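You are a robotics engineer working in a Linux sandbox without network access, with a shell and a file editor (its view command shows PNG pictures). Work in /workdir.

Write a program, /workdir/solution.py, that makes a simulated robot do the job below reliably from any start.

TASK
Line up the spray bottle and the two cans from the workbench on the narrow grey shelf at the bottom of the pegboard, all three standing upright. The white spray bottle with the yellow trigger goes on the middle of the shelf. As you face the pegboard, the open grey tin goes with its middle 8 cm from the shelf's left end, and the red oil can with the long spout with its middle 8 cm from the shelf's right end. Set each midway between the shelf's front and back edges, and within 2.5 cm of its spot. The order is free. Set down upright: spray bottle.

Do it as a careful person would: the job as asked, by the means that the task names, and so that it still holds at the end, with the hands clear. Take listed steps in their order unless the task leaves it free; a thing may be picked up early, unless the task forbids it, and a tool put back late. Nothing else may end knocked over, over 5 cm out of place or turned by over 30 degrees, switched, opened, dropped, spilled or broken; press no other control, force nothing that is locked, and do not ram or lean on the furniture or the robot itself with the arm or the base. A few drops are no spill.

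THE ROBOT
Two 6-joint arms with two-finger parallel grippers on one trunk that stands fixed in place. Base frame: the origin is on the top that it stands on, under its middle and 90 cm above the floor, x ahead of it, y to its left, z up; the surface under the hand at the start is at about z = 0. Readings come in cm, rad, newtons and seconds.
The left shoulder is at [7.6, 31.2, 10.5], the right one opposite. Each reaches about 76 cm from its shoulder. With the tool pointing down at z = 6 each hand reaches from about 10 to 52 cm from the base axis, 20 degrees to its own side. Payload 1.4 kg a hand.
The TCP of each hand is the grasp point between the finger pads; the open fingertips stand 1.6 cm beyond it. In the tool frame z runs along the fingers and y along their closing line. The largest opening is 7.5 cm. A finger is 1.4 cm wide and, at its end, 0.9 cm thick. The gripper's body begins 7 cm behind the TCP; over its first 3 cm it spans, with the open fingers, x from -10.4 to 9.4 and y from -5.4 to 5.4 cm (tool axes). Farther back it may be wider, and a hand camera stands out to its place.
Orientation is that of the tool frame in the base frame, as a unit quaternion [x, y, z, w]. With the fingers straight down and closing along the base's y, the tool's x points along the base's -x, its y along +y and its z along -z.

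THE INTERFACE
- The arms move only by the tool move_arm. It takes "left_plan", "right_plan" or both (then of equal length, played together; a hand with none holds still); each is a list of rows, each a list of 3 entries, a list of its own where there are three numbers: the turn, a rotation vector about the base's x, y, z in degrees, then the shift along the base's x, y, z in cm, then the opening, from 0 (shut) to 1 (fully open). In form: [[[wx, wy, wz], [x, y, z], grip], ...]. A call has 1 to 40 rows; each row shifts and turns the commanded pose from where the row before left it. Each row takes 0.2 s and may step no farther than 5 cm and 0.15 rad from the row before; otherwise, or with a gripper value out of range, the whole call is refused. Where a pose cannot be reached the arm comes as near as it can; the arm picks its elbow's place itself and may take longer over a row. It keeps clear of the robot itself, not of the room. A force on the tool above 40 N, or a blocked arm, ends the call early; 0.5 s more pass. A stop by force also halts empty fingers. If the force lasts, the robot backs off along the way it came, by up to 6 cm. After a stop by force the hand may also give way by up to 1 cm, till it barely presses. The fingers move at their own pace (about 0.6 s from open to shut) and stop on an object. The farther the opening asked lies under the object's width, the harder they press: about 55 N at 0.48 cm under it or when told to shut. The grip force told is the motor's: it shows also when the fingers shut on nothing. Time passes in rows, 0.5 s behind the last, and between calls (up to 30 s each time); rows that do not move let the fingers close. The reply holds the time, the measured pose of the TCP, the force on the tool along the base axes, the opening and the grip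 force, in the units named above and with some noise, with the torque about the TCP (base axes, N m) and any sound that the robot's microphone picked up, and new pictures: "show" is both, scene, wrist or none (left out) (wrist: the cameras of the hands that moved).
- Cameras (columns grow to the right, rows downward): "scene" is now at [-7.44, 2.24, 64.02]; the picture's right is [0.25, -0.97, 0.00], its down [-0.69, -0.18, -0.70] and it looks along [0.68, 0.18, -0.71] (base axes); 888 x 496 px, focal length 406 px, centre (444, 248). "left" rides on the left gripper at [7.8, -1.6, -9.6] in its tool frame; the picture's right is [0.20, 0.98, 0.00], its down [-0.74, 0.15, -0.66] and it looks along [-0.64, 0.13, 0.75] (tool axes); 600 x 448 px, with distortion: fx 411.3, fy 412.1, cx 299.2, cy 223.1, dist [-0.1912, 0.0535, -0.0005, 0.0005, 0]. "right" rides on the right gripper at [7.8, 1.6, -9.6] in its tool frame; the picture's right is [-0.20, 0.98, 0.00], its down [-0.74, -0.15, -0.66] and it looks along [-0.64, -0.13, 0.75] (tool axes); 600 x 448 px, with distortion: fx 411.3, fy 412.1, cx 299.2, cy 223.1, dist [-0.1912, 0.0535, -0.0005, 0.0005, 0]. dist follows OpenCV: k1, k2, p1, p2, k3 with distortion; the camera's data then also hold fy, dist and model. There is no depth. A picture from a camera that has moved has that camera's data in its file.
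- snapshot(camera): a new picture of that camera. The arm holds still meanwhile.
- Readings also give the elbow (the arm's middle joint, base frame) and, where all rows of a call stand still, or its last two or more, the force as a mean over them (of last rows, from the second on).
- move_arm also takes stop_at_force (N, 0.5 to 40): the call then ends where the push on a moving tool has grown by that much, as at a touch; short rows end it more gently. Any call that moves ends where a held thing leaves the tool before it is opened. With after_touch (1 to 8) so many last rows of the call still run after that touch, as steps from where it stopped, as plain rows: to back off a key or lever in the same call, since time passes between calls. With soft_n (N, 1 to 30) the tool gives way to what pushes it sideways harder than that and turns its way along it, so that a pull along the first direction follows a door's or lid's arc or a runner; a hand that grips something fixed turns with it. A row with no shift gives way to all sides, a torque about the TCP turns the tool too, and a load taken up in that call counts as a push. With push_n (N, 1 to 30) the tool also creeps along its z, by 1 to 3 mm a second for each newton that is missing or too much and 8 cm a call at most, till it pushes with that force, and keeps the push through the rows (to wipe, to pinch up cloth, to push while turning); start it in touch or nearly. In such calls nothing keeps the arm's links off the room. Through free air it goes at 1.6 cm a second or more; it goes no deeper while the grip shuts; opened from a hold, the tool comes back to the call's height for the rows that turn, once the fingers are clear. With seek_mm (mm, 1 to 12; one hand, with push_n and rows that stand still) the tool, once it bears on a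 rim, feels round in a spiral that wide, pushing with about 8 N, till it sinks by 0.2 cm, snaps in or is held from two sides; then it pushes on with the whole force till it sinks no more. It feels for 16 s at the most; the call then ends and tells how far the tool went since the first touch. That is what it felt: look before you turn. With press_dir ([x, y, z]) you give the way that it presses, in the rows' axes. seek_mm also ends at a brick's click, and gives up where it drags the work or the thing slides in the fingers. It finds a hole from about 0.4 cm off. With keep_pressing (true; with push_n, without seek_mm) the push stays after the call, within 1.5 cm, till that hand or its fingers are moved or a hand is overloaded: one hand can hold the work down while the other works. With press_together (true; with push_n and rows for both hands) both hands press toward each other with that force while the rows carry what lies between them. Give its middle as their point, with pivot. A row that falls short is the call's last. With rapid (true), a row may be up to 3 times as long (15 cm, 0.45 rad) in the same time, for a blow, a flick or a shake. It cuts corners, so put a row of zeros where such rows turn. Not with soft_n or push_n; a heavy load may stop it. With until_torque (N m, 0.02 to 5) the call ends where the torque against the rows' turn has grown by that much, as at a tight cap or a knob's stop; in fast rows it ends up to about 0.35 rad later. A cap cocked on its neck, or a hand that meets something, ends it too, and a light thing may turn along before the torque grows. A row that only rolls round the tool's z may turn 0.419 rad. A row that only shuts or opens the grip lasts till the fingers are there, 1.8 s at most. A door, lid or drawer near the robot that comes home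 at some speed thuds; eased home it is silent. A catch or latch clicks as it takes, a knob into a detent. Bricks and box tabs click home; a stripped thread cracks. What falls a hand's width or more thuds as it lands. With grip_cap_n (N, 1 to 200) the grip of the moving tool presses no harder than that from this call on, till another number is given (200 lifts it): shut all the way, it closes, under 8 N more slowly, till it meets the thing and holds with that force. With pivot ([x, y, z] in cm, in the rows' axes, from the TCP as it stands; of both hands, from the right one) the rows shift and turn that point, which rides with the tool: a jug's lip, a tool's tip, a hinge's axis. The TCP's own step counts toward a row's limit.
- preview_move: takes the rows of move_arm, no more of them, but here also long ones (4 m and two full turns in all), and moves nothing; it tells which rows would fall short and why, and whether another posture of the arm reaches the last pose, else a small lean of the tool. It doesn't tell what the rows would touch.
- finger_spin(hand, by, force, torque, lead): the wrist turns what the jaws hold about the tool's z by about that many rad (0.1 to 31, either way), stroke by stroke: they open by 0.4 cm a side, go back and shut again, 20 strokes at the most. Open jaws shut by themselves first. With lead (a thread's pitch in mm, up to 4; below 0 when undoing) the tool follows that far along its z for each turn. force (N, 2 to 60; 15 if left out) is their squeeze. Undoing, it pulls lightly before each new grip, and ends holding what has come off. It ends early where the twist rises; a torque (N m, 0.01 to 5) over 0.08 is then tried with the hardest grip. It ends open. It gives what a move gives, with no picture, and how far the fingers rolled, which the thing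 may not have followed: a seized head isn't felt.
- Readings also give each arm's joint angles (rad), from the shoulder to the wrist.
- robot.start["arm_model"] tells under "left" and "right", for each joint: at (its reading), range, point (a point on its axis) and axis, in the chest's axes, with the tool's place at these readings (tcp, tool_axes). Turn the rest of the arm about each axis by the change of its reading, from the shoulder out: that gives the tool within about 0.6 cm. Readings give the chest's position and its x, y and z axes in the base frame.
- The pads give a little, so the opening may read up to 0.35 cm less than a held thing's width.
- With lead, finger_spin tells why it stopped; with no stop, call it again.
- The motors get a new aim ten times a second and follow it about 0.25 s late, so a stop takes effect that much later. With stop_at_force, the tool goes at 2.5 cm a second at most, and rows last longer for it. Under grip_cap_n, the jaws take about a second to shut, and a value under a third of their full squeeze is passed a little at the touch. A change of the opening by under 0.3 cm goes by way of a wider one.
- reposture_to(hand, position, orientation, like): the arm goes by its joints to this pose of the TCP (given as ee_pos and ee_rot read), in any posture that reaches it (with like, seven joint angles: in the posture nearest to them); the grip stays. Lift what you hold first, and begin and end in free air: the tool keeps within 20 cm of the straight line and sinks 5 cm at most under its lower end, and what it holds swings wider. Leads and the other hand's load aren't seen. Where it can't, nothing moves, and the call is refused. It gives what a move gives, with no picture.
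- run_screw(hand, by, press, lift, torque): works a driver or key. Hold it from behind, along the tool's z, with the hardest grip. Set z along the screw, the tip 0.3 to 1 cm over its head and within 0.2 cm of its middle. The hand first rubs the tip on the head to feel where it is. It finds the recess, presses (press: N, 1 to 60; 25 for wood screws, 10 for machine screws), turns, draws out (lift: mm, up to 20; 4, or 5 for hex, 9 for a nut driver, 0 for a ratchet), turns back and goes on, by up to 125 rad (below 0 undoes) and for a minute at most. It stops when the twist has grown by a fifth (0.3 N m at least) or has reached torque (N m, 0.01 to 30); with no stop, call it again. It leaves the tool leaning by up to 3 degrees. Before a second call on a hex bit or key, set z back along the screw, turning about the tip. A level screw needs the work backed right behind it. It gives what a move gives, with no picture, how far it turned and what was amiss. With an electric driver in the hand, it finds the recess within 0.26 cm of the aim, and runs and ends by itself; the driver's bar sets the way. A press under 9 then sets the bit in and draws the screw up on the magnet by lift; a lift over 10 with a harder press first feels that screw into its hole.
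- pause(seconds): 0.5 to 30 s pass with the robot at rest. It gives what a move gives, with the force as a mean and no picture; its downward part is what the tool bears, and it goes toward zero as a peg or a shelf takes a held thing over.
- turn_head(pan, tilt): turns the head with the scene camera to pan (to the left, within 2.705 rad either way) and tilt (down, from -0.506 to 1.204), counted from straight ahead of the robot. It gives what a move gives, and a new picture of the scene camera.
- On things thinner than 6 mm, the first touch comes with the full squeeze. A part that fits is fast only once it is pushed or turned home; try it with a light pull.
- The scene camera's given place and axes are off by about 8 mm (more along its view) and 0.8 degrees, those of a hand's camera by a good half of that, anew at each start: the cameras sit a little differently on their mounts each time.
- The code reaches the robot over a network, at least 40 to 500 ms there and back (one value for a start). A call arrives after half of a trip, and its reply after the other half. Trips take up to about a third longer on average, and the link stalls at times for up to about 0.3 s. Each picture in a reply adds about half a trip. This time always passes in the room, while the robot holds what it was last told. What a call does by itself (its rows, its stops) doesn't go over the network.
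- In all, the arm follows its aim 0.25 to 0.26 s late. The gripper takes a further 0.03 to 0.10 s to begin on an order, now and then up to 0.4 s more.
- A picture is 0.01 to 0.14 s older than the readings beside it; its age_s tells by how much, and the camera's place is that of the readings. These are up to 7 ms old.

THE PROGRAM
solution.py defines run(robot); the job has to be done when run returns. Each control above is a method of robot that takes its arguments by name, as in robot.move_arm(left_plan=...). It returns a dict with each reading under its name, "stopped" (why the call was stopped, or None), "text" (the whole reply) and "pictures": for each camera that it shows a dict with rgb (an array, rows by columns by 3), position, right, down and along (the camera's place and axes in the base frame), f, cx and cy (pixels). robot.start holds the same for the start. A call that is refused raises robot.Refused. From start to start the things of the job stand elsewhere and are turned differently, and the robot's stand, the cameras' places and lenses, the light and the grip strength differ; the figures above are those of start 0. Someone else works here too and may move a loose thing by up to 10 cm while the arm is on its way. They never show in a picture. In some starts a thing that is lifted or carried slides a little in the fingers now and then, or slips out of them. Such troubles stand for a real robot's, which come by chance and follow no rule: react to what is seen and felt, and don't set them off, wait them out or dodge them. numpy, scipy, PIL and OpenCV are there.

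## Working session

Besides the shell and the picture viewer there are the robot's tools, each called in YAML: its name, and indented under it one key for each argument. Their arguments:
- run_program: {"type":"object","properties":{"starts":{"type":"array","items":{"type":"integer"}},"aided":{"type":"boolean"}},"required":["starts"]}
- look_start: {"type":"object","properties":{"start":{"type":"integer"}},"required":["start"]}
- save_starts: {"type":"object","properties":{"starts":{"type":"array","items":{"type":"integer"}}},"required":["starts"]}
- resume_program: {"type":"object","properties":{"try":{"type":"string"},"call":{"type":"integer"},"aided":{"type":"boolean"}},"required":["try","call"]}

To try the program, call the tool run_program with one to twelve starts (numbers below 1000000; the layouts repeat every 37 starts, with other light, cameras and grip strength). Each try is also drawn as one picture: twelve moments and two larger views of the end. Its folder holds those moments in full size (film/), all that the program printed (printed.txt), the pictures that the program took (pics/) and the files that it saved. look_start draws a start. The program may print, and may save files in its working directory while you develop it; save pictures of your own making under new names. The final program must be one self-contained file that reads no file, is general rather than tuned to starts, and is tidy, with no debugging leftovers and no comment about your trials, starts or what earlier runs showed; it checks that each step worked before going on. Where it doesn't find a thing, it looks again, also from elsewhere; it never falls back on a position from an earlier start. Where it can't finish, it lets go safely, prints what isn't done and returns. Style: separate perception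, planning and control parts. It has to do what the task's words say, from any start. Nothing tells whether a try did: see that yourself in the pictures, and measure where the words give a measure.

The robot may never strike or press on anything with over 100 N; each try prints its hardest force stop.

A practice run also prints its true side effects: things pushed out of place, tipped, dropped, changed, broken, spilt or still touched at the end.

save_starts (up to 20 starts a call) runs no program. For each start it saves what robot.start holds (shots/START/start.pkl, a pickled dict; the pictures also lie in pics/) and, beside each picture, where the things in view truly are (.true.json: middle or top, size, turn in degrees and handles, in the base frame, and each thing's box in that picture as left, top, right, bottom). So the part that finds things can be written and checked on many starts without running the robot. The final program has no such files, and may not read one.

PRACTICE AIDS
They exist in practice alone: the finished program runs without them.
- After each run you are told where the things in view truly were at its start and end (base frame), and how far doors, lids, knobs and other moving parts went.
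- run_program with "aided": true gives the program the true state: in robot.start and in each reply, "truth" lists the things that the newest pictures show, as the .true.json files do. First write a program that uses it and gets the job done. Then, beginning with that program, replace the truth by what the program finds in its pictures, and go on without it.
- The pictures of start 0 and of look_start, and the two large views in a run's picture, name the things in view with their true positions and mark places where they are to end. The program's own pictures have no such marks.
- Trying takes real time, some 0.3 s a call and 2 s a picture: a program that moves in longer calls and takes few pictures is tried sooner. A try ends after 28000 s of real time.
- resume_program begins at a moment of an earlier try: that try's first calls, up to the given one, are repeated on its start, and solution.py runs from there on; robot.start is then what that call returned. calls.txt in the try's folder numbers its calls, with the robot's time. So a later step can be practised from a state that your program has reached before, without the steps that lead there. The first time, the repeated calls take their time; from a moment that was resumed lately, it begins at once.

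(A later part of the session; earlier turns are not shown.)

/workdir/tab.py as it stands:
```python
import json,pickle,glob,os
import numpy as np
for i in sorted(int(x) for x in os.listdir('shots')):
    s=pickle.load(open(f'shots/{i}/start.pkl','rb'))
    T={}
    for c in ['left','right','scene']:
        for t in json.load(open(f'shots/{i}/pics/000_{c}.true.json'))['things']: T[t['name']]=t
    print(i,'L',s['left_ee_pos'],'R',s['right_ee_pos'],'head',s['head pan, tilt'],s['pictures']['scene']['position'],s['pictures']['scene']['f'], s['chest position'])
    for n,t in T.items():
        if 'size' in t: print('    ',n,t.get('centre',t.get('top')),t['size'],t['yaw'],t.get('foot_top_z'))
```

```bash
cd /workdir; cat dev/cam.py dev/lat.py; python3 tab.py
```

```text
import numpy as np, cv2, json, pickle
from scipy.spatial.transform import Rotation as Rot
class Cam:
    def __init__(s,d):
        s.p=np.array(d['position'],float); R=np.array([d['right'],d['down'],d['along']],float).T
        s.R=Rot.from_matrix(R).as_matrix(); s.K=np.array([[d['f'],0,d['cx']],[0,d.get('fy',d['f']),d['cy']],[0,0,1.]])
        s.dist=np.array(d.get('dist',[0]*5),float); s.rgb=d.get('rgb')
    def proj(s,X):
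        c=(np.asarray(X,float)-s.p)@s.R; x=c[...,0]/c[...,2]; y=c[...,1]/c[...,2]
        k1,k2,p1,p2,k3=s.dist; r=x*x+y*y; f=1+r*(k1+r*(k2+r*k3))
        u=x*f+2*p1*x*y+p2*(r+2*x*x); v=y*f+p1*(r+2*y*y)+2*p2*x*y
        return np.stack([u*s.K[0,0]+s.K[0,2],v*s.K[1,1]+s.K[1,2]],-1)
    def ray(s,uv):
        uv=np.asarray(uv,float); n=cv2.undistortPointsIter(uv.reshape(-1,1,2),s.K,s.dist,None,None,(3,30,1e-9)).reshape(-1,2)
        return (np.c_[n,np.ones(len(n))]@s.R.T).reshape(uv.shape[:-1]+(3,))
    def hit(s,uv,ax,val):
        d=s.ray(uv); return s.p+d*((val-s.p[ax])/d[...,ax])[...,None]
def load(f):
    d=json.load(open(f+'.json')); d['rgb']=cv2.imread(f+'.png')[...,::-1].copy(); return Cam(d)
def ortho(c,o,u,v,ur,vr,ppc):
    U,V=np.meshgrid(np.arange(ur[0],ur[1],np.sign(ur[1]-ur[0])/ppc),np.arange(vr[0],vr[1],np.sign(vr[1]-vr[0])/ppc))
    X=np.array(o)+U[...,None]*np.array(u)+V[...,None]*np.array(v); m=c.proj(X).astype(np.float32)
    return cv2.remap(c.rgb,m[...,0],m[...,1],cv2.INTER_CUBIC)
def grid(im,ur,vr,ppc,step=5,col=(0,200,0)):
    im=im.copy()
    for u in np.arange(np.ceil(min(ur)/step)*step,max(ur),step):
        x=int(abs(u-ur[0])*ppc); cv2.line(im,(x,0),(x,im.shape[0]),col,1); cv2.putText(im,'%g'%u,(x+2,12),0,0.45,(255,0,0),1)
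    for v in np.arange(np.ceil(min(vr)/step)*step,max(vr),step):
        y=int(abs(v-vr[0])*ppc); cv2.line(im,(0,y),(im.shape[1],y),col,1); cv2.putText(im,'%g'%v,(2,y-2),0,0.45,(255,0,0),1)
    return im
def wr(f,im): cv2.imwrite(f,np.ascontiguousarray(im[...,::-1]))
from cam import *
from kin import rot,rvec
import copy
PITCH=2.54
from scipy.optimize import least_squares
from scipy.spatial import cKDTree
from scipy import ndimage
def holes(c,bx,yr,zr):
    ppc=6.
    Y,Z=np.meshgrid(np.arange(*yr,1/ppc),np.arange(*zr,1/ppc)); X=np.stack([np.full_like(Y,bx),Y,Z],-1)
    cc=(X-c.p)@c.R; ok=(cc[...,2]>1)&(np.hypot(cc[...,0],cc[...,1])<1.8*cc[...,2])
    m=c.proj(X).astype(np.float32); h,w=c.rgb.shape[:2]
    ok&=(m[...,0]>1)&(m[...,0]<w-2)&(m[...,1]>1)&(m[...,1]<h-2); m[~ok]=-9
    g=cv2.remap(cv2.GaussianBlur(c.rgb.mean(2).astype(np.float32),(0,0),0.7),m[...,0],m[...,1],cv2.INTER_LINEAR)
    g=np.log(g+8); s=cv2.GaussianBlur(g,(0,0),1.5)
    a=np.linspace(0,2*np.pi,12,endpoint=False)
    ring=np.stack([np.roll(s,(int(round(6.5*np.sin(t))),int(round(6.5*np.cos(t)))),(0,1)) for t in a])
    resp=ring.min(0)-s
    pk=(s==cv2.erode(s,np.ones((7,7))))&(resp>0.04)&(ring.max(0)-ring.min(0)<0.2)
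    out=[]
    for r,k in zip(*np.nonzero(pk)):
        if min(r,k)<6 or r>=g.shape[0]-6 or k>=g.shape[1]-6: continue
        W=np.clip(np.median(ring[:,r,k])-g[r-4:r+5,k-4:k+5]-0.02,0,None); 
        out.append((Y[r-4:r+5,k-4:k+5].ravel()@W.ravel()/W.sum(),Z[r-4:r+5,k-4:k+5].ravel()@W.ravel()/W.sum()))
    return np.array(out).reshape(-1,2)
def index(P):
    T=cKDTree(P); nb=[[] for _ in P]
    for d in ((1,0),(0,1)):
        dist,j=T.query(P+PITCH*np.array(d))
        for i in np.nonzero(dist<0.7)[0]: nb[i].append((j[i],np.array(d))); nb[j[i]].append((i,-np.array(d)))
    seen=set(); best={}
    for i in range(len(P)):
        if i in seen: continue
        comp={i:np.zeros(2,int)}; q=[i]
        for a in q:
            for b,d in nb[a]:
                if b not in comp: comp[b]=comp[a]+d; q.append(b)
        seen|=set(comp)
        if len(comp)>len(best): best=comp
    return np.array(list(best)),np.array(list(best.values()))
def moved(c,x,piv):
    d=copy.copy(c); R=rot(x[:3]); d.R=R@c.R; d.p=piv+R@(c.p-piv)+x[3:]; return d
def fit(c,b0,piv=None):
    "b0: a hole's place"
    piv=c.p if piv is None else piv
    P=holes(c,b0[0],(b0[1]-50,b0[1]+50),(10,82))
    if len(P)<8: return None
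    k,ij=index(P)
    if len(k)<8: return None
    uv=c.proj(np.c_[np.full(len(P),b0[0]),P])
    ij=ij+np.round(np.median((P[k]-b0[1:])/PITCH-ij,0))
    x=np.zeros(6)
    for it in range(3):
        G=b0[1:]+PITCH*ij
        x=least_squares(lambda x:(moved(c,x,piv).hit(uv[k],0,b0[0])[:,1:]-G).ravel(),x,loss='soft_l1',f_scale=0.1).x
        x[4:]-=PITCH*np.round(x[4:]/PITCH)
        H=(moved(c,x,piv).hit(uv,0,b0[0])[:,1:]-b0[1:])/PITCH; e=PITCH*np.linalg.norm(H-np.round(H),axis=1); k=np.nonzero(e<0.35)[0]; ij=np.round(H[k])
    return moved(c,x,piv),x,len(k),len(P),np.sqrt(np.mean(e[k]**2)),ij
def truth(i):
    T={}
    for c in ['left','right','scene']:
        for t in json.load(open(f'shots/{i}/pics/000_{c}.true.json'))['things']: T[t['name']]=t
    if 'pegboard shelf' not in T:
        s=T['bench scale']['centre']; T['pegboard shelf']={'top':[s[0]+5.4,s[1]+67,25.8]}
    return T
0 L [23.89, 46.16, 12.56] R [30.91, -29.74, 12.56] head [0.255, 0.789] [-7.44  2.24 64.02] 406.2 [0.01, 0.01, 10.52]
     degreaser spray bottle [33.8, 23.0, 11.2] [9.9, 5.2, 22.5] 5.0 [0.0, 22.5]
     pegboard shelf [47.7, 27.0, 25.8] [47.2, 9.0] -90.0 None
     nut tin [46.8, 35.2, 3.0] [8.6, 8.6, 6.0] 96.0 [0.0, 6.0]
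     oil can [33.8, -3.0, 9.4] [7.9, 7.8, 18.9] -1.0 [0.0, 18.9]
     clogged sanding disc [25.0, -24.5, 0.1] [15.0, 15.0, 0.1] -60.0 [0.0, 0.1]
     bench scale [42.3, -40.0, 0.9] [17.0, 22.0, 1.8] -90.0 [0.0, 1.8]
1 L [23.94, 46.2, 11.52] R [38.86, -21.93, 13.11] head [0.22, 0.696] [-6.91  2.04 64.87] 380.0 [0.0, -0.0, 10.48]
     degreaser spray bottle [31.9, 17.1, 11.2] [9.9, 5.2, 22.5] 0.0 [0.0, 22.5]
     pegboard shelf [47.7, 32.0, 25.8] [47.2, 9.0] -90.0 None
     nut tin [44.0, 29.2, 3.0] [8.6, 8.6, 6.0] 88.0 [0.0, 6.0]
     oil can [49.3, 7.3, 9.4] [7.9, 7.8, 18.9] 174.0 [0.0, 18.9]
     bench scale [42.3, -35.0, 0.9] [17.0, 22.0, 1.8] -90.0 [0.0, 1.8]
     clogged sanding disc [25.0, -19.5, 0.1] [15.0, 15.0, 0.1] -60.0 [0.0, 0.1]
     ink pad [31.6, -61.0, 0.7] [11.0, 7.2, 1.4] 0.0 [0.0, 1.4]
     blue backing pad [42.3, -32.0, 55.0] [14.9, 14.9, 3.9] 30.0 [53.0, 56.9]
2 L [30.68, 29.71, 13.34] R [39.72, -29.76, 13.15] head [0.19, 0.735] [-7.04  1.73 64.52] 405.5 [0.01, -0.01, 10.51]
     degreaser spray bottle [30.2, 19.8, 11.2] [9.9, 5.2, 22.5] 0.0 [0.0, 22.5]
     pegboard shelf [52.7, 27.0, 25.8] [47.2, 9.0] -90.0 None
     nut tin [41.2, 31.4, 3.0] [8.6, 8.6, 6.0] -81.0 [0.0, 6.0]
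     oil can [48.0, 11.7, 9.4] [7.9, 7.8, 18.9] -105.0 [0.0, 18.9]
     clogged sanding disc [30.0, -24.5, 0.1] [15.0, 15.0, 0.1] -60.0 [0.0, 0.1]
     bench scale [47.3, -40.0, 0.9] [17.0, 22.0, 1.8] -90.0 [0.0, 1.8]
     rubber stamp [26.8, -63.0, 3.9] [6.2, 3.2, 7.8] -90.0 [0.0, 7.8]
     ink pad [36.6, -66.0, 0.7] [11.0, 7.2, 1.4] 0.0 [0.0, 1.4]
     blue backing pad [47.3, -37.0, 55.0] [14.9, 14.9, 3.9] 30.0 [53.0, 56.9]
3 L [23.89, 46.14, 13.08] R [30.68, -29.75, 13.08] head [0.209, 0.869] [-7.79  1.74 63.34] 366.5 [0.0, 0.02, 10.5]
     degreaser spray bottle [22.6, 15.9, 11.2] [9.9, 5.2, 22.5] 0.0 [0.0, 22.5]
     pegboard shelf [47.7, 22.0, 25.8] [47.2, 9.0] -90.0 None
     nut tin [48.3, 23.4, 3.0] [8.6, 8.6, 6.0] 178.0 [0.0, 6.0]
     oil can [36.3, -8.9, 9.4] [7.9, 7.8, 18.9] -92.0 [0.0, 18.9]
     clogged sanding disc [25.0, -29.5, 0.1] [15.0, 15.0, 0.1] -60.0 [0.0, 0.1]
     bench scale [42.3, -45.0, 0.9] [17.0, 22.0, 1.8] -90.0 [0.0, 1.8]
4 L [30.87, 29.74, 13.14] R [39.84, -29.74, 13.11] head [0.356, 0.63] [-7.01  3.35 65.5 ] 371.4 [-0.01, 0.0, 10.49]
     degreaser spray bottle [40.2, 18.2, 11.2] [9.9, 5.2, 22.5] 0.0 [0.0, 22.5]
     pegboard shelf [52.7, 27.0, 25.8] [47.2, 9.0] -90.0 None
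     nut tin [38.1, 29.1, 3.0] [8.6, 8.6, 6.0] 172.0 [0.0, 6.0]
     oil can [46.2, 7.3, 9.4] [7.9, 7.8, 18.9] -74.0 [0.0, 18.9]
     clogged sanding disc [30.0, -24.5, 0.1] [15.0, 15.0, 0.1] -60.0 [0.0, 0.1]
     bench scale [47.3, -40.0, 0.9] [17.0, 22.0, 1.8] -90.0 [0.0, 1.8]
5 L [30.85, 29.7, 13.12] R [39.96, -29.74, 13.08] head [0.164, 0.693] [-6.8   1.52 64.9 ] 346.8 [0.01, -0.01, 10.5]
     degreaser spray bottle [50.5, 12.5, 11.2] [9.9, 5.2, 22.5] 0.0 [0.0, 22.5]
     pegboard shelf [52.7, 22.0, 25.8] [47.2, 9.0] -90.0 None
     nut tin [36.0, 28.8, 3.0] [8.6, 8.6, 6.0] 85.0 [0.0, 6.0]
     oil can [51.6, 1.0, 9.4] [7.9, 7.8, 18.9] 17.0 [0.0, 18.9]
     clogged sanding disc [30.0, -29.5, 0.1] [15.0, 15.0, 0.1] -60.0 [0.0, 0.1]
     bench scale [47.3, -45.0, 0.9] [17.0, 22.0, 1.8] -90.0 [0.0, 1.8]
     blue backing pad [47.3, -42.0, 55.0] [14.9, 14.9, 3.9] 30.0 [53.0, 56.9]
     ink pad [36.6, -71.0, 0.7] [11.0, 7.2, 1.4] 0.0 [0.0, 1.4]
6 L [23.83, 46.11, 13.12] R [38.76, -21.94, 13.15] head [0.166, 0.871] [-7.73  1.38 63.33] 375.8 [0.01, 0.01, 10.5]
     degreaser spray bottle [21.6, 18.0, 11.2] [9.9, 5.2, 22.5] 0.0 [0.0, 22.5]
     pegboard shelf [47.7, 32.0, 25.8] [47.2, 9.0] -90.0 None
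     nut tin [38.6, 37.2, 3.0] [8.6, 8.6, 6.0] -178.0 [0.0, 6.0]
     oil can [32.9, -4.9, 9.4] [7.9, 7.8, 18.9] -86.0 [0.0, 18.9]
     bench scale [42.3, -35.0, 0.9] [17.0, 22.0, 1.8] -90.0 [0.0, 1.8]
     clogged sanding disc [25.0, -19.5, 0.1] [15.0, 15.0, 0.1] -60.0 [0.0, 0.1]
     rubber stamp [21.8, -58.0, 3.9] [6.2, 3.2, 7.8] -90.0 [0.0, 7.8]
     ink pad [31.6, -61.0, 0.7] [11.0, 7.2, 1.4] 0.0 [0.0, 1.4]
7 L [30.62, 29.72, 13.41] R [39.83, -29.75, 13.45] head [0.541, 0.714] [-8.08  4.76 64.71] 315.1 [-0.0, -0.01, 10.49]
     degreaser spray bottle [30.7, 21.0, 11.2] [9.9, 5.2, 22.5] 1.0 [0.0, 22.5]
     nut tin [31.2, 44.8, 3.0] [8.6, 8.6, 6.0] 98.0 [0.0, 6.0]
     oil can [42.7, 18.5, 9.4] [7.9, 7.8, 18.9] 99.0 [0.0, 18.9]
     bench scale [47.3, -30.0, 0.9] [17.0, 22.0, 1.8] -90.0 [0.0, 1.8]
     clogged sanding disc [30.0, -14.5, 0.1] [15.0, 15.0, 0.1] -60.0 [0.0, 0.1]
     ink pad [36.6, -56.0, 0.7] [11.0, 7.2, 1.4] 0.0 [0.0, 1.4]
     measuring jug [47.8, -69.0, 7.3] [17.3, 12.0, 14.5] -120.0 [0.0, 14.5]
     blue backing pad [47.3, -27.0, 55.0] [14.9, 14.9, 3.9] 30.0 [53.0, 56.9]
8 L [23.98, 46.24, 11.45] R [30.64, -29.77, 13.07] head [0.246, 0.723] [-7.09  2.23 64.63] 295.8 [-0.02, 0.02, 10.49]
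     degreaser spray bottle [36.2, 15.5, 11.2] [9.9, 5.2, 22.5] 0.0 [0.0, 22.5]
     pegboard shelf [47.7, 22.0, 25.8] [47.2, 9.0] -90.0 None
     nut tin [35.5, 28.6, 3.0] [8.6, 8.6, 6.0] 3.0 [0.0, 6.0]
     oil can [25.6, -6.8, 9.4] [7.9, 7.8, 18.9] 171.0 [0.0, 18.9]
     clogged sanding disc [25.0, -29.5, 0.1] [15.0, 15.0, 0.1] -60.0 [0.0, 0.1]
     bench scale [42.3, -45.0, 0.9] [17.0, 22.0, 1.8] -90.0 [0.0, 1.8]
     blue backing pad [42.3, -42.0, 55.0] [14.9, 14.9, 3.9] 30.0 [53.0, 56.9]
9 L [23.92, 46.13, 13.11] R [30.81, -29.77, 13.06] head [0.332, 0.756] [-7.47  2.94 64.33] 382.4 [0.0, 0.0, 10.51]
     degreaser spray bottle [36.2, 17.2, 11.2] [9.9, 5.2, 22.5] 0.0 [0.0, 22.5]
     pegboard shelf [47.7, 22.0, 25.8] [47.2, 9.0] -90.0 None
     nut tin [28.8, 30.0, 3.0] [8.6, 8.6, 6.0] 172.0 [0.0, 6.0]
     oil can [49.3, 1.4, 9.4] [7.9, 7.8, 18.9] -102.0 [0.0, 18.9]
     clogged sanding disc [25.0, -29.5, 0.1] [15.0, 15.0, 0.1] -60.0 [0.0, 0.1]
     bench scale [42.3, -45.0, 0.9] [17.0, 22.0, 1.8] -90.0 [0.0, 1.8]
10 L [23.9, 46.2, 12.66] R [38.67, -21.96, 13.0] head [0.482, 0.892] [-8.69  3.83 63.14] 296.9 [-0.02, 0.02, 10.51]
     degreaser spray bottle [36.8, 14.0, 11.2] [9.9, 5.2, 22.5] 0.0 [0.0, 22.5]
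     pegboard shelf [47.7, 27.0, 25.8] [47.2, 9.0] -90.0 None
     nut tin [36.4, 30.8, 3.0] [8.6, 8.6, 6.0] 92.0 [0.0, 6.0]
     oil can [27.6, -5.3, 9.4] [7.9, 7.8, 18.9] -177.0 [0.0, 18.9]
     clogged sanding disc [25.0, -24.5, 0.1] [15.0, 15.0, 0.1] -60.0 [0.0, 0.1]
     bench scale [42.3, -40.0, 0.9] [17.0, 22.0, 1.8] -90.0 [0.0, 1.8]
11 L [30.74, 29.75, 13.14] R [39.88, -29.78, 13.1] head [0.253, 0.579] [-6.54  2.45 65.99] 328.6 [-0.01, -0.02, 10.51]
     degreaser spray bottle [37.3, 19.1, 11.2] [9.9, 5.2, 22.5] 0.0 [0.0, 22.5]
     nut tin [45.4, 35.8, 3.0] [8.6, 8.6, 6.0] -173.0 [0.0, 6.0]
     oil can [49.8, 8.8, 9.4] [7.9, 7.8, 18.9] -87.0 [0.0, 18.9]
     bench scale [47.3, -30.0, 0.9] [17.0, 22.0, 1.8] -90.0 [0.0, 1.8]
     clogged sanding disc [30.0, -14.5, 0.1] [15.0, 15.0, 0.1] -60.0 [0.0, 0.1]
     ink pad [36.6, -56.0, 0.7] [11.0, 7.2, 1.4] 0.0 [0.0, 1.4]
     measuring jug [47.8, -69.0, 7.3] [17.3, 12.0, 14.5] -120.0 [0.0, 14.5]
     blue backing pad [47.3, -27.0, 55.0] [14.9, 14.9, 3.9] 30.0 [53.0, 56.9]
     yellow backing pad [47.3, -45.0, 55.0] [14.9, 14.9, 3.9] 30.0 [53.0, 56.9]
12 L [15.95, 53.44, 13.88] R [39.87, -29.75, 13.09] head [0.661, 0.737] [-8.8  5.6 64.5] 395.5 [-0.01, -0.0, 10.48]
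     degreaser spray bottle [44.8, 29.9, 11.2] [9.9, 5.2, 22.5] 0.0 [0.0, 22.5]
     pegboard shelf [52.7, 37.0, 25.8] [47.2, 9.0] -90.0 None
     nut tin [44.1, 41.2, 3.0] [8.6, 8.6, 6.0] 86.0 [0.0, 6.0]
     oil can [38.1, 14.9, 9.4] [7.9, 7.8, 18.9] -107.0 [0.0, 18.9]
     bench scale [47.3, -30.0, 0.9] [17.0, 22.0, 1.8] -90.0 [0.0, 1.8]
     clogged sanding disc [30.0, -14.5, 0.1] [15.0, 15.0, 0.1] -60.0 [0.0, 0.1]
     ink pad [36.6, -56.0, 0.7] [11.0, 7.2, 1.4] 0.0 [0.0, 1.4]
     measuring jug [47.8, -69.0, 7.3] [17.3, 12.0, 14.5] -120.0 [0.0, 14.5]
13 L [23.85, 46.14, 13.05] R [38.9, -21.93, 13.08] head [0.316, 0.787] [-7.57  2.76 64.06] 321.0 [0.01, 0.01, 10.52]
     degreaser spray bottle [40.9, 28.8, 11.2] [9.9, 5.2, 22.5] 0.0 [0.0, 22.5]
     pegboard shelf [47.7, 42.0, 25.8] [47.2, 9.0] -90.0 None
     nut tin [22.5, 47.7, 3.0] [8.6, 8.6, 6.0] 84.0 [0.0, 6.0]
     oil can [23.5, 18.1, 9.4] [7.9, 7.8, 18.9] -170.0 [0.0, 18.9]
     bench scale [42.3, -25.0, 0.9] [17.0, 22.0, 1.8] -90.0 [0.0, 1.8]
     clogged sanding disc [25.0, -9.5, 0.1] [15.0, 15.0, 0.1] -60.0 [0.0, 0.1]
     ink pad [31.6, -51.0, 0.7] [11.0, 7.2, 1.4] 0.0 [0.0, 1.4]
     rubber stamp [21.8, -48.0, 3.9] [6.2, 3.2, 7.8] -90.0 [0.0, 7.8]
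     blue backing pad [42.3, -22.0, 55.0] [14.9, 14.9, 3.9] 30.0 [53.0, 56.9]
     measuring jug [42.8, -64.0, 7.3] [17.3, 12.0, 14.5] -120.0 [0.0, 14.5]
14 L [23.92, 46.16, 13.13] R [38.85, -21.94, 13.12] head [0.834, 0.86] [-10.33   6.26  63.41] 319.1 [-0.01, -0.0, 10.49]
     degreaser spray bottle [34.6, 37.7, 11.2] [9.9, 5.2, 22.5] 0.0 [0.0, 22.5]
     pegboard shelf [47.7, 42.0, 25.8] [47.2, 9.0] -90.0 None
     nut tin [27.2, 48.9, 3.0] [8.6, 8.6, 6.0] 171.0 [0.0, 6.0]
     oil can [27.9, 18.0, 9.4] [7.9, 7.8, 18.9] -86.0 [0.0, 18.9]
     bench scale [42.3, -25.0, 0.9] [17.0, 22.0, 1.8] -90.0 [0.0, 1.8]
     clogged sanding disc [25.0, -9.5, 0.1] [15.0, 15.0, 0.1] -60.0 [0.0, 0.1]
15 L [30.02, 24.19, 13.59] R [39.8, -29.73, 13.63] head [0.62, 0.829] [-8.98  5.02 63.67] 340.5 [-0.0, -0.02, 10.49]
     degreaser spray bottle [31.6, 34.8, 11.2] [9.9, 5.2, 22.5] -1.0 [0.0, 22.5]
     nut tin [49.2, 38.8, 3.0] [8.6, 8.6, 6.0] -8.0 [0.0, 6.0]
     oil can [29.0, 16.7, 9.4] [7.9, 7.8, 18.9] 4.0 [0.0, 18.9]
     bench scale [47.3, -30.0, 0.9] [17.0, 22.0, 1.8] -90.0 [0.0, 1.8]
     clogged sanding disc [30.0, -14.5, 0.1] [15.0, 15.0, 0.1] -60.0 [0.0, 0.1]
     ink pad [36.6, -56.0, 0.7] [11.0, 7.2, 1.4] 0.0 [0.0, 1.4]
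     measuring jug [47.8, -69.0, 7.3] [17.3, 12.0, 14.5] -120.0 [0.0, 14.5]
16 L [30.7, 29.76, 13.26] R [39.87, -29.77, 13.09] head [0.286, 0.709] [-7.12  2.61 64.75] 330.0 [-0.01, 0.02, 10.49]
     degreaser spray bottle [25.0, 14.1, 11.2] [9.9, 5.2, 22.5] 0.0 [0.0, 22.5]
     pegboard shelf [52.7, 27.0, 25.8] [47.2, 9.0] -90.0 None
     nut tin [43.6, 28.0, 3.0] [8.6, 8.6, 6.0] 94.0 [0.0, 6.0]
     oil can [41.0, -6.9, 9.4] [7.9, 7.8, 18.9] 102.0 [0.0, 18.9]
     clogged sanding disc [30.0, -24.5, 0.1] [15.0, 15.0, 0.1] -60.0 [0.0, 0.1]
     bench scale [47.3, -40.0, 0.9] [17.0, 22.0, 1.8] -90.0 [0.0, 1.8]
     rubber stamp [26.8, -63.0, 3.9] [6.2, 3.2, 7.8] -90.0 [0.0, 7.8]
     ink pad [36.6, -66.0, 0.7] [11.0, 7.2, 1.4] 0.0 [0.0, 1.4]
     blue backing pad [47.3, -37.0, 55.0] [14.9, 14.9, 3.9] 30.0 [53.0, 56.9]
17 L [23.8, 46.07, 13.12] R [38.89, -21.93, 13.12] head [0.194, 0.756] [-7.14  1.74 64.32] 349.0 [-0.0, -0.0, 10.5]
     degreaser spray bottle [36.3, 14.9, 11.2] [9.9, 5.2, 22.5] 0.0 [0.0, 22.5]
     pegboard shelf [47.7, 27.0, 25.8] [47.2, 9.0] -90.0 None
     nut tin [32.1, 30.4, 3.0] [8.6, 8.6, 6.0] 7.0 [0.0, 6.0]
     oil can [36.7, -8.8, 9.4] [7.9, 7.8, 18.9] -92.0 [0.0, 18.9]
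     clogged sanding disc [25.0, -24.5, 0.1] [15.0, 15.0, 0.1] -60.0 [0.0, 0.1]
     bench scale [42.3, -40.0, 0.9] [17.0, 22.0, 1.8] -90.0 [0.0, 1.8]
     blue backing pad [42.3, -37.0, 55.0] [14.9, 14.9, 3.9] 30.0 [53.0, 56.9]
18 L [30.84, 29.76, 12.25] R [39.97, -29.71, 13.08] head [0.183, 0.728] [-6.99  1.67 64.58] 304.4 [0.0, -0.0, 10.5]
     degreaser spray bottle [45.1, 19.0, 11.2] [9.9, 5.2, 22.5] 0.0 [0.0, 22.5]
     pegboard shelf [52.7, 27.0, 25.8] [47.2, 9.0] -90.0 None
     nut tin [35.8, 32.9, 3.0] [8.6, 8.6, 6.0] -4.0 [0.0, 6.0]
     oil can [46.9, 3.7, 9.4] [7.9, 7.8, 18.9] -14.0 [0.0, 18.9]
     clogged sanding disc [30.0, -24.5, 0.1] [15.0, 15.0, 0.1] -60.0 [0.0, 0.1]
     bench scale [47.3, -40.0, 0.9] [17.0, 22.0, 1.8] -90.0 [0.0, 1.8]
     rubber stamp [26.8, -63.0, 3.9] [6.2, 3.2, 7.8] -90.0 [0.0, 7.8]
     ink pad [36.6, -66.0, 0.7] [11.0, 7.2, 1.4] 0.0 [0.0, 1.4]
     blue backing pad [47.3, -37.0, 55.0] [14.9, 14.9, 3.9] 30.0 [53.0, 56.9]
19 L [30.69, 29.77, 13.23] R [39.72, -29.74, 13.14] head [0.314, 0.716] [-7.23  2.86 64.7 ] 410.8 [0.0, 0.01, 10.5]
     degreaser spray bottle [31.6, 20.1, 11.2] [9.9, 5.2, 22.5] 0.0 [0.0, 22.5]
     pegboard shelf [52.7, 22.0, 25.8] [47.2, 9.0] -90.0 None
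     nut tin [47.0, 26.9, 3.0] [8.6, 8.6, 6.0] 98.0 [0.0, 6.0]
     oil can [46.4, 2.5, 9.4] [7.9, 7.8, 18.9] 167.0 [0.0, 18.9]
     clogged sanding disc [30.0, -29.5, 0.1] [15.0, 15.0, 0.1] -60.0 [0.0, 0.1]
     bench scale [47.3, -45.0, 0.9] [17.0, 22.0, 1.8] -90.0 [0.0, 1.8]
20 L [30.74, 29.75, 12.97] R [39.99, -29.76, 13.09] head [0.325, 0.714] [-7.25  2.94 64.71] 381.8 [0.0, -0.0, 10.51]
     degreaser spray bottle [39.8, 14.1, 11.2] [9.9, 5.2, 22.5] 0.0 [0.0, 22.5]
     pegboard shelf [52.7, 27.0, 25.8] [47.2, 9.0] -90.0 None
     nut tin [50.6, 26.1, 3.0] [8.6, 8.6, 6.0] -85.0 [0.0, 6.0]
     oil can [45.4, -1.0, 9.4] [7.9, 7.8, 18.9] -179.0 [0.0, 18.9]
     clogged sanding disc [30.0, -24.5, 0.1] [15.0, 15.0, 0.1] -60.0 [0.0, 0.1]
     bench scale [47.3, -40.0, 0.9] [17.0, 22.0, 1.8] -90.0 [0.0, 1.8]
21 L [15.93, 53.47, 13.82] R [39.76, -29.75, 13.17] head [0.428, 0.632] [-7.28  3.98 65.48] 314.4 [-0.0, -0.01, 10.52]
     degreaser spray bottle [45.8, 30.3, 11.2] [9.9, 5.2, 22.5] 0.0 [0.0, 22.5]
     pegboard shelf [52.7, 37.0, 25.8] [47.2, 9.0] -90.0 None
     nut tin [32.5, 36.0, 3.0] [8.6, 8.6, 6.0] 90.0 [0.0, 6.0]
     oil can [41.4, 18.4, 9.4] [7.9, 7.8, 18.9] 88.0 [0.0, 18.9]
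     bench scale [47.3, -30.0, 0.9] [17.0, 22.0, 1.8] -90.0 [0.0, 1.8]
     clogged sanding disc [30.0, -14.5, 0.1] [15.0, 15.0, 0.1] -60.0 [0.0, 0.1]
     blue backing pad [47.3, -27.0, 55.0] [14.9, 14.9, 3.9] 30.0 [53.0, 56.9]
22 L [29.23, 37.46, 14.78] R [38.94, -21.93, 13.06] head [0.278, 0.833] [-7.73  2.35 63.64] 347.3 [-0.0, 0.02, 10.51]
     degreaser spray bottle [43.2, 14.3, 11.2] [9.9, 5.2, 22.5] 0.0 [0.0, 22.5]
     pegboard shelf [47.7, 27.0, 25.8] [47.2, 9.0] -90.0 None
     nut tin [26.1, 29.4, 3.0] [8.6, 8.6, 6.0] 7.0 [0.0, 6.0]
     oil can [36.5, -5.3, 9.4] [7.9, 7.8, 18.9] 101.0 [0.0, 18.9]
     clogged sanding disc [25.0, -24.5, 0.1] [15.0, 15.0, 0.1] -60.0 [0.0, 0.1]
     bench scale [42.3, -40.0, 0.9] [17.0, 22.0, 1.8] -90.0 [0.0, 1.8]
23 L [30.59, 29.77, 14.29] R [39.85, -29.74, 13.11] head [0.424, 0.822] [-8.09  3.57 63.74] 321.7 [0.01, 0.01, 10.5]
     degreaser spray bottle [44.0, 19.9, 11.2] [9.9, 5.2, 22.5] 0.0 [0.0, 22.5]
     nut tin [36.8, 32.0, 3.0] [8.6, 8.6, 6.0] 8.0 [0.0, 6.0]
     oil can [32.1, 15.1, 9.4] [7.9, 7.8, 18.9] 105.0 [0.0, 18.9]
     bench scale [47.3, -30.0, 0.9] [17.0, 22.0, 1.8] -90.0 [0.0, 1.8]
     clogged sanding disc [30.0, -14.5, 0.1] [15.0, 15.0, 0.1] -60.0 [0.0, 0.1]
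     rubber stamp [26.8, -53.0, 3.9] [6.2, 3.2, 7.8] -90.0 [0.0, 7.8]
     ink pad [36.6, -56.0, 0.7] [11.0, 7.2, 1.4] 0.0 [0.0, 1.4]
     blue backing pad [47.3, -27.0, 55.0] [14.9, 14.9, 3.9] 30.0 [53.0, 56.9]
24 L [30.68, 29.73, 13.88] R [40.11, -29.74, 13.07] head [0.232, 0.717] [-7.03  2.12 64.68] 373.6 [-0.01, 0.0, 10.52]
     degreaser spray bottle [38.4, 17.0, 11.2] [9.9, 5.2, 22.5] 0.0 [0.0, 22.5]
     pegboard shelf [52.7, 27.0, 25.8] [47.2, 9.0] -90.0 None
     nut tin [38.9, 33.8, 3.0] [8.6, 8.6, 6.0] -6.0 [0.0, 6.0]
     oil can [50.0, 11.0, 9.4] [7.9, 7.8, 18.9] 9.0 [0.0, 18.9]
     bench scale [47.3, -40.0, 0.9] [17.0, 22.0, 1.8] -90.0 [0.0, 1.8]
     clogged sanding disc [30.0, -24.5, 0.1] [15.0, 15.0, 0.1] -60.0 [0.0, 0.1]
     rubber stamp [26.8, -63.0, 3.9] [6.2, 3.2, 7.8] -90.0 [0.0, 7.8]
     ink pad [36.6, -66.0, 0.7] [11.0, 7.2, 1.4] 0.0 [0.0, 1.4]
     blue backing pad [47.3, -37.0, 55.0] [14.9, 14.9, 3.9] 30.0 [53.0, 56.9]
25 L [30.67, 29.75, 13.76] R [39.91, -29.81, 13.09] head [0.344, 0.623] [-6.95  3.24 65.56] 340.2 [0.01, -0.01, 10.5]
     degreaser spray bottle [33.2, 17.8, 11.2] [9.9, 5.2, 22.5] 0.0 [0.0, 22.5]
     pegboard shelf [52.7, 27.0, 25.8] [47.2, 9.0] -90.0 None
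     nut tin [39.8, 30.0, 3.0] [8.6, 8.6, 6.0] 97.0 [0.0, 6.0]
     oil can [47.3, 9.1, 9.4] [7.9, 7.8, 18.9] -5.0 [0.0, 18.9]
     clogged sanding disc [30.0, -24.5, 0.1] [15.0, 15.0, 0.1] -60.0 [0.0, 0.1]
     bench scale [47.3, -40.0, 0.9] [17.0, 22.0, 1.8] -90.0 [0.0, 1.8]
     blue backing pad [47.3, -37.0, 55.0] [14.9, 14.9, 3.9] 30.0 [53.0, 56.9]
26 L [23.89, 46.18, 11.91] R [38.93, -21.9, 13.1] head [0.328, 0.726] [-7.32  2.95 64.6 ] 302.7 [-0.02, -0.0, 10.51]
     degreaser spray bottle [41.5, 25.7, 11.2] [9.9, 5.2, 22.5] 0.0 [0.0, 22.5]
     pegboard shelf [47.7, 42.0, 25.8] [47.2, 9.0] -90.0 None
     nut tin [38.1, 44.2, 3.0] [8.6, 8.6, 6.0] 174.0 [0.0, 6.0]
     oil can [22.4, 16.8, 9.4] [7.9, 7.8, 18.9] -75.0 [0.0, 18.9]
     bench scale [42.3, -25.0, 0.9] [17.0, 22.0, 1.8] -90.0 [0.0, 1.8]
     clogged sanding disc [25.0, -9.5, 0.1] [15.0, 15.0, 0.1] -60.0 [0.0, 0.1]
     ink pad [31.6, -51.0, 0.7] [11.0, 7.2, 1.4] 0.0 [0.0, 1.4]
     rubber stamp [21.8, -48.0, 3.9] [6.2, 3.2, 7.8] -90.0 [0.0, 7.8]
     blue backing pad [42.3, -22.0, 55.0] [14.9, 14.9, 3.9] 30.0 [53.0, 56.9]
     measuring jug [42.8, -64.0, 7.3] [17.3, 12.0, 14.5] -120.0 [0.0, 14.5]
     yellow backing pad [42.3, -40.0, 55.0] [14.9, 14.9, 3.9] 30.0 [53.0, 56.9]
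27 L [29.23, 37.46, 14.86] R [38.79, -21.97, 13.14] head [0.052, 0.616] [-6.37  0.5  65.64] 307.8 [-0.01, -0.01, 10.52]
     degreaser spray bottle [36.2, 17.7, 11.2] [9.9, 5.2, 22.5] 0.0 [0.0, 22.5]
     pegboard shelf [47.7, 32.0, 25.8] [47.2, 9.0] -90.0 None
     nut tin [36.8, 35.8, 3.0] [8.6, 8.6, 6.0] -2.0 [0.0, 6.0]
     oil can [45.8, 0.7, 9.4] [7.9, 7.8, 18.9] -107.0 [0.0, 18.9]
     bench scale [42.3, -35.0, 0.9] [17.0, 22.0, 1.8] -90.0 [0.0, 1.8]
     clogged sanding disc [25.0, -19.5, 0.1] [15.0, 15.0, 0.1] -60.0 [0.0, 0.1]
     rubber stamp [21.8, -58.0, 3.9] [6.2, 3.2, 7.8] -90.0 [0.0, 7.8]
     ink pad [31.6, -61.0, 0.7] [11.0, 7.2, 1.4] 0.0 [0.0, 1.4]
     blue backing pad [42.3, -32.0, 55.0] [14.9, 14.9, 3.9] 30.0 [53.0, 56.9]
28 L [23.87, 46.1, 13.71] R [30.65, -29.72, 13.08] head [0.321, 0.86] [-7.99  2.67 63.41] 340.9 [0.0, -0.02, 10.5]
     degreaser spray bottle [19.7, 15.0, 11.2] [9.9, 5.2, 22.5] 0.0 [0.0, 22.5]
     pegboard shelf [47.7, 22.0, 25.8] [47.2, 9.0] -90.0 None
     nut tin [26.1, 27.7, 3.0] [8.6, 8.6, 6.0] 172.0 [0.0, 6.0]
     oil can [24.8, -7.1, 9.4] [7.9, 7.8, 18.9] 15.0 [0.0, 18.9]
     clogged sanding disc [25.0, -29.5, 0.1] [15.0, 15.0, 0.1] -60.0 [0.0, 0.1]
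     bench scale [42.3, -45.0, 0.9] [17.0, 22.0, 1.8] -90.0 [0.0, 1.8]
29 L [30.71, 29.72, 13.17] R [39.86, -29.74, 13.11] head [0.23, 0.737] [-7.13  2.09 64.5 ] 312.3 [0.01, -0.0, 10.5]
     degreaser spray bottle [48.5, 8.7, 11.2] [9.9, 5.2, 22.5] 0.0 [0.0, 22.5]
     pegboard shelf [52.7, 27.0, 25.8] [47.2, 9.0] -90.0 None
     nut tin [41.3, 32.5, 3.0] [8.6, 8.6, 6.0] 1.0 [0.0, 6.0]
     oil can [33.9, -8.0, 9.4] [7.9, 7.8, 18.9] -83.0 [0.0, 18.9]
     clogged sanding disc [30.0, -24.5, 0.1] [15.0, 15.0, 0.1] -60.0 [0.0, 0.1]
     bench scale [47.3, -40.0, 0.9] [17.0, 22.0, 1.8] -90.0 [0.0, 1.8]
     rubber stamp [26.8, -63.0, 3.9] [6.2, 3.2, 7.8] -90.0 [0.0, 7.8]
     ink pad [36.6, -66.0, 0.7] [11.0, 7.2, 1.4] 0.0 [0.0, 1.4]
     blue backing pad [47.3, -37.0, 55.0] [14.9, 14.9, 3.9] 30.0 [53.0, 56.9]
30 L [23.88, 46.17, 13.14] R [38.78, -21.96, 13.12] head [0.305, 0.663] [-6.98  2.84 65.18] 340.5 [-0.01, -0.01, 10.51]
     degreaser spray bottle [28.5, 18.5, 11.2] [9.9, 5.2, 22.5] 0.0 [0.0, 22.5]
     pegboard shelf [47.7, 32.0, 25.8] [47.2, 9.0] -90.0 None
     nut tin [34.4, 36.6, 3.0] [8.6, 8.6, 6.0] -98.0 [0.0, 6.0]
     oil can [42.6, -1.3, 9.4] [7.9, 7.8, 18.9] 165.0 [0.0, 18.9]
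     bench scale [42.3, -35.0, 0.9] [17.0, 22.0, 1.8] -90.0 [0.0, 1.8]
     clogged sanding disc [25.0, -19.5, 0.1] [15.0, 15.0, 0.1] -60.0 [0.0, 0.1]
     blue backing pad [42.3, -32.0, 55.0] [14.9, 14.9, 3.9] 30.0 [53.0, 56.9]
31 L [30.57, 29.97, 14.44] R [39.84, -29.78, 13.09] head [0.37, 0.623] [-7.03  3.47 65.57] 410.8 [-0.01, 0.01, 10.51]
     degreaser spray bottle [36.1, 20.7, 11.2] [9.9, 5.2, 22.5] 0.0 [0.0, 22.5]
     nut tin [34.9, 46.1, 3.0] [8.6, 8.6, 6.0] -84.0 [0.0, 6.0]
     oil can [47.2, 4.4, 9.4] [7.9, 7.8, 18.9] -75.0 [0.0, 18.9]
     bench scale [47.3, -30.0, 0.9] [17.0, 22.0, 1.8] -90.0 [0.0, 1.8]
     clogged sanding disc [30.0, -14.5, 0.1] [15.0, 15.0, 0.1] -60.0 [0.0, 0.1]
     ink pad [36.6, -56.0, 0.7] [11.0, 7.2, 1.4] 0.0 [0.0, 1.4]
     blue backing pad [47.3, -27.0, 55.0] [14.9, 14.9, 3.9] 30.0 [53.0, 56.9]
32 L [30.7, 29.75, 13.16] R [39.83, -29.76, 13.1] head [0.347, 0.661] [-7.11  3.23 65.2 ] 350.9 [0.02, 0.01, 10.5]
     degreaser spray bottle [48.2, 9.2, 11.2] [9.9, 5.2, 22.5] 0.0 [0.0, 22.5]
     pegboard shelf [52.7, 27.0, 25.8] [47.2, 9.0] -90.0 None
     nut tin [33.3, 24.2, 3.0] [8.6, 8.6, 6.0] 8.0 [0.0, 6.0]
     oil can [41.2, -6.2, 9.4] [7.9, 7.8, 18.9] -84.0 [0.0, 18.9]
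     clogged sanding disc [30.0, -24.5, 0.1] [15.0, 15.0, 0.1] -60.0 [0.0, 0.1]
     bench scale [47.3, -40.0, 0.9] [17.0, 22.0, 1.8] -90.0 [0.0, 1.8]
     blue backing pad [47.3, -37.0, 55.0] [14.9, 14.9, 3.9] 30.0 [53.0, 56.9]
33 L [23.89, 46.12, 13.33] R [30.77, -29.69, 13.08] head [0.145, 0.806] [-7.34  1.27 63.88] 328.2 [0.01, 0.02, 10.49]
     degreaser spray bottle [44.5, 12.8, 11.2] [9.9, 5.2, 22.5] 0.0 [0.0, 22.5]
     pegboard shelf [47.7, 22.0, 25.8] [47.2, 9.0] -90.0 None
     nut tin [24.3, 21.3, 3.0] [8.6, 8.6, 6.0] -90.0 [0.0, 6.0]
     oil can [42.1, -6.9, 9.4] [7.9, 7.8, 18.9] -107.0 [0.0, 18.9]
     clogged sanding disc [25.0, -29.5, 0.1] [15.0, 15.0, 0.1] -60.0 [0.0, 0.1]
     bench scale [42.3, -45.0, 0.9] [17.0, 22.0, 1.8] -90.0 [0.0, 1.8]
     rubber stamp [21.8, -68.0, 3.9] [6.2, 3.2, 7.8] -90.0 [0.0, 7.8]
     blue backing pad [42.3, -42.0, 55.0] [14.9, 14.9, 3.9] 30.0 [53.0, 56.9]
34 L [29.95, 24.27, 13.34] R [40.03, -29.72, 11.44] head [0.73, 0.679] [-9.01  6.27 65.03] 330.3 [0.0, 0.01, 10.5]
     degreaser spray bottle [25.1, 35.8, 11.2] [9.9, 5.2, 22.5] 0.0 [0.0, 22.5]
     nut tin [53.2, 46.5, 3.0] [8.6, 8.6, 6.0] -92.0 [0.0, 6.0]
     oil can [30.2, 16.6, 9.4] [7.9, 7.8, 18.9] -16.0 [0.0, 18.9]
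     bench scale [47.3, -30.0, 0.9] [17.0, 22.0, 1.8] -90.0 [0.0, 1.8]
     clogged sanding disc [30.0, -14.5, 0.1] [15.0, 15.0, 0.1] -60.0 [0.0, 0.1]
     ink pad [36.6, -56.0, 0.7] [11.0, 7.2, 1.4] 0.0 [0.0, 1.4]
35 L [30.88, 29.73, 13.11] R [39.97, -29.74, 13.08] head [0.508, 0.827] [-8.45  4.21 63.7 ] 314.9 [0.01, 0.0, 10.51]
     degreaser spray bottle [47.4, 15.3, 11.2] [9.9, 5.2, 22.5] 0.0 [0.0, 22.5]
     pegboard shelf [52.7, 27.0, 25.8] [47.2, 9.0] -90.0 None
     nut tin [49.6, 26.5, 3.0] [8.6, 8.6, 6.0] -174.0 [0.0, 6.0]
     oil can [48.5, -2.7, 9.4] [7.9, 7.8, 18.9] -96.0 [0.0, 18.9]
     clogged sanding disc [30.0, -24.5, 0.1] [15.0, 15.0, 0.1] -60.0 [0.0, 0.1]
     bench scale [47.3, -40.0, 0.9] [17.0, 22.0, 1.8] -90.0 [0.0, 1.8]
36 L [23.76, 45.97, 13.16] R [38.91, -21.89, 13.11] head [0.3, 0.794] [-7.57  2.61 63.98] 404.8 [0.03, -0.01, 10.51]
     degreaser spray bottle [31.9, 15.6, 11.2] [9.9, 5.2, 22.5] 0.0 [0.0, 22.5]
     pegboard shelf [47.7, 32.0, 25.8] [47.2, 9.0] -90.0 None
     nut tin [28.5, 40.7, 3.0] [8.6, 8.6, 6.0] -177.0 [0.0, 6.0]
     oil can [45.3, 11.8, 9.4] [7.9, 7.8, 18.9] 95.0 [0.0, 18.9]
     bench scale [42.3, -35.0, 0.9] [17.0, 22.0, 1.8] -90.0 [0.0, 1.8]
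     clogged sanding disc [25.0, -19.5, 0.1] [15.0, 15.0, 0.1] -60.0 [0.0, 0.1]
     blue backing pad [42.3, -32.0, 55.0] [14.9, 14.9, 3.9] 30.0 [53.0, 56.9]
```

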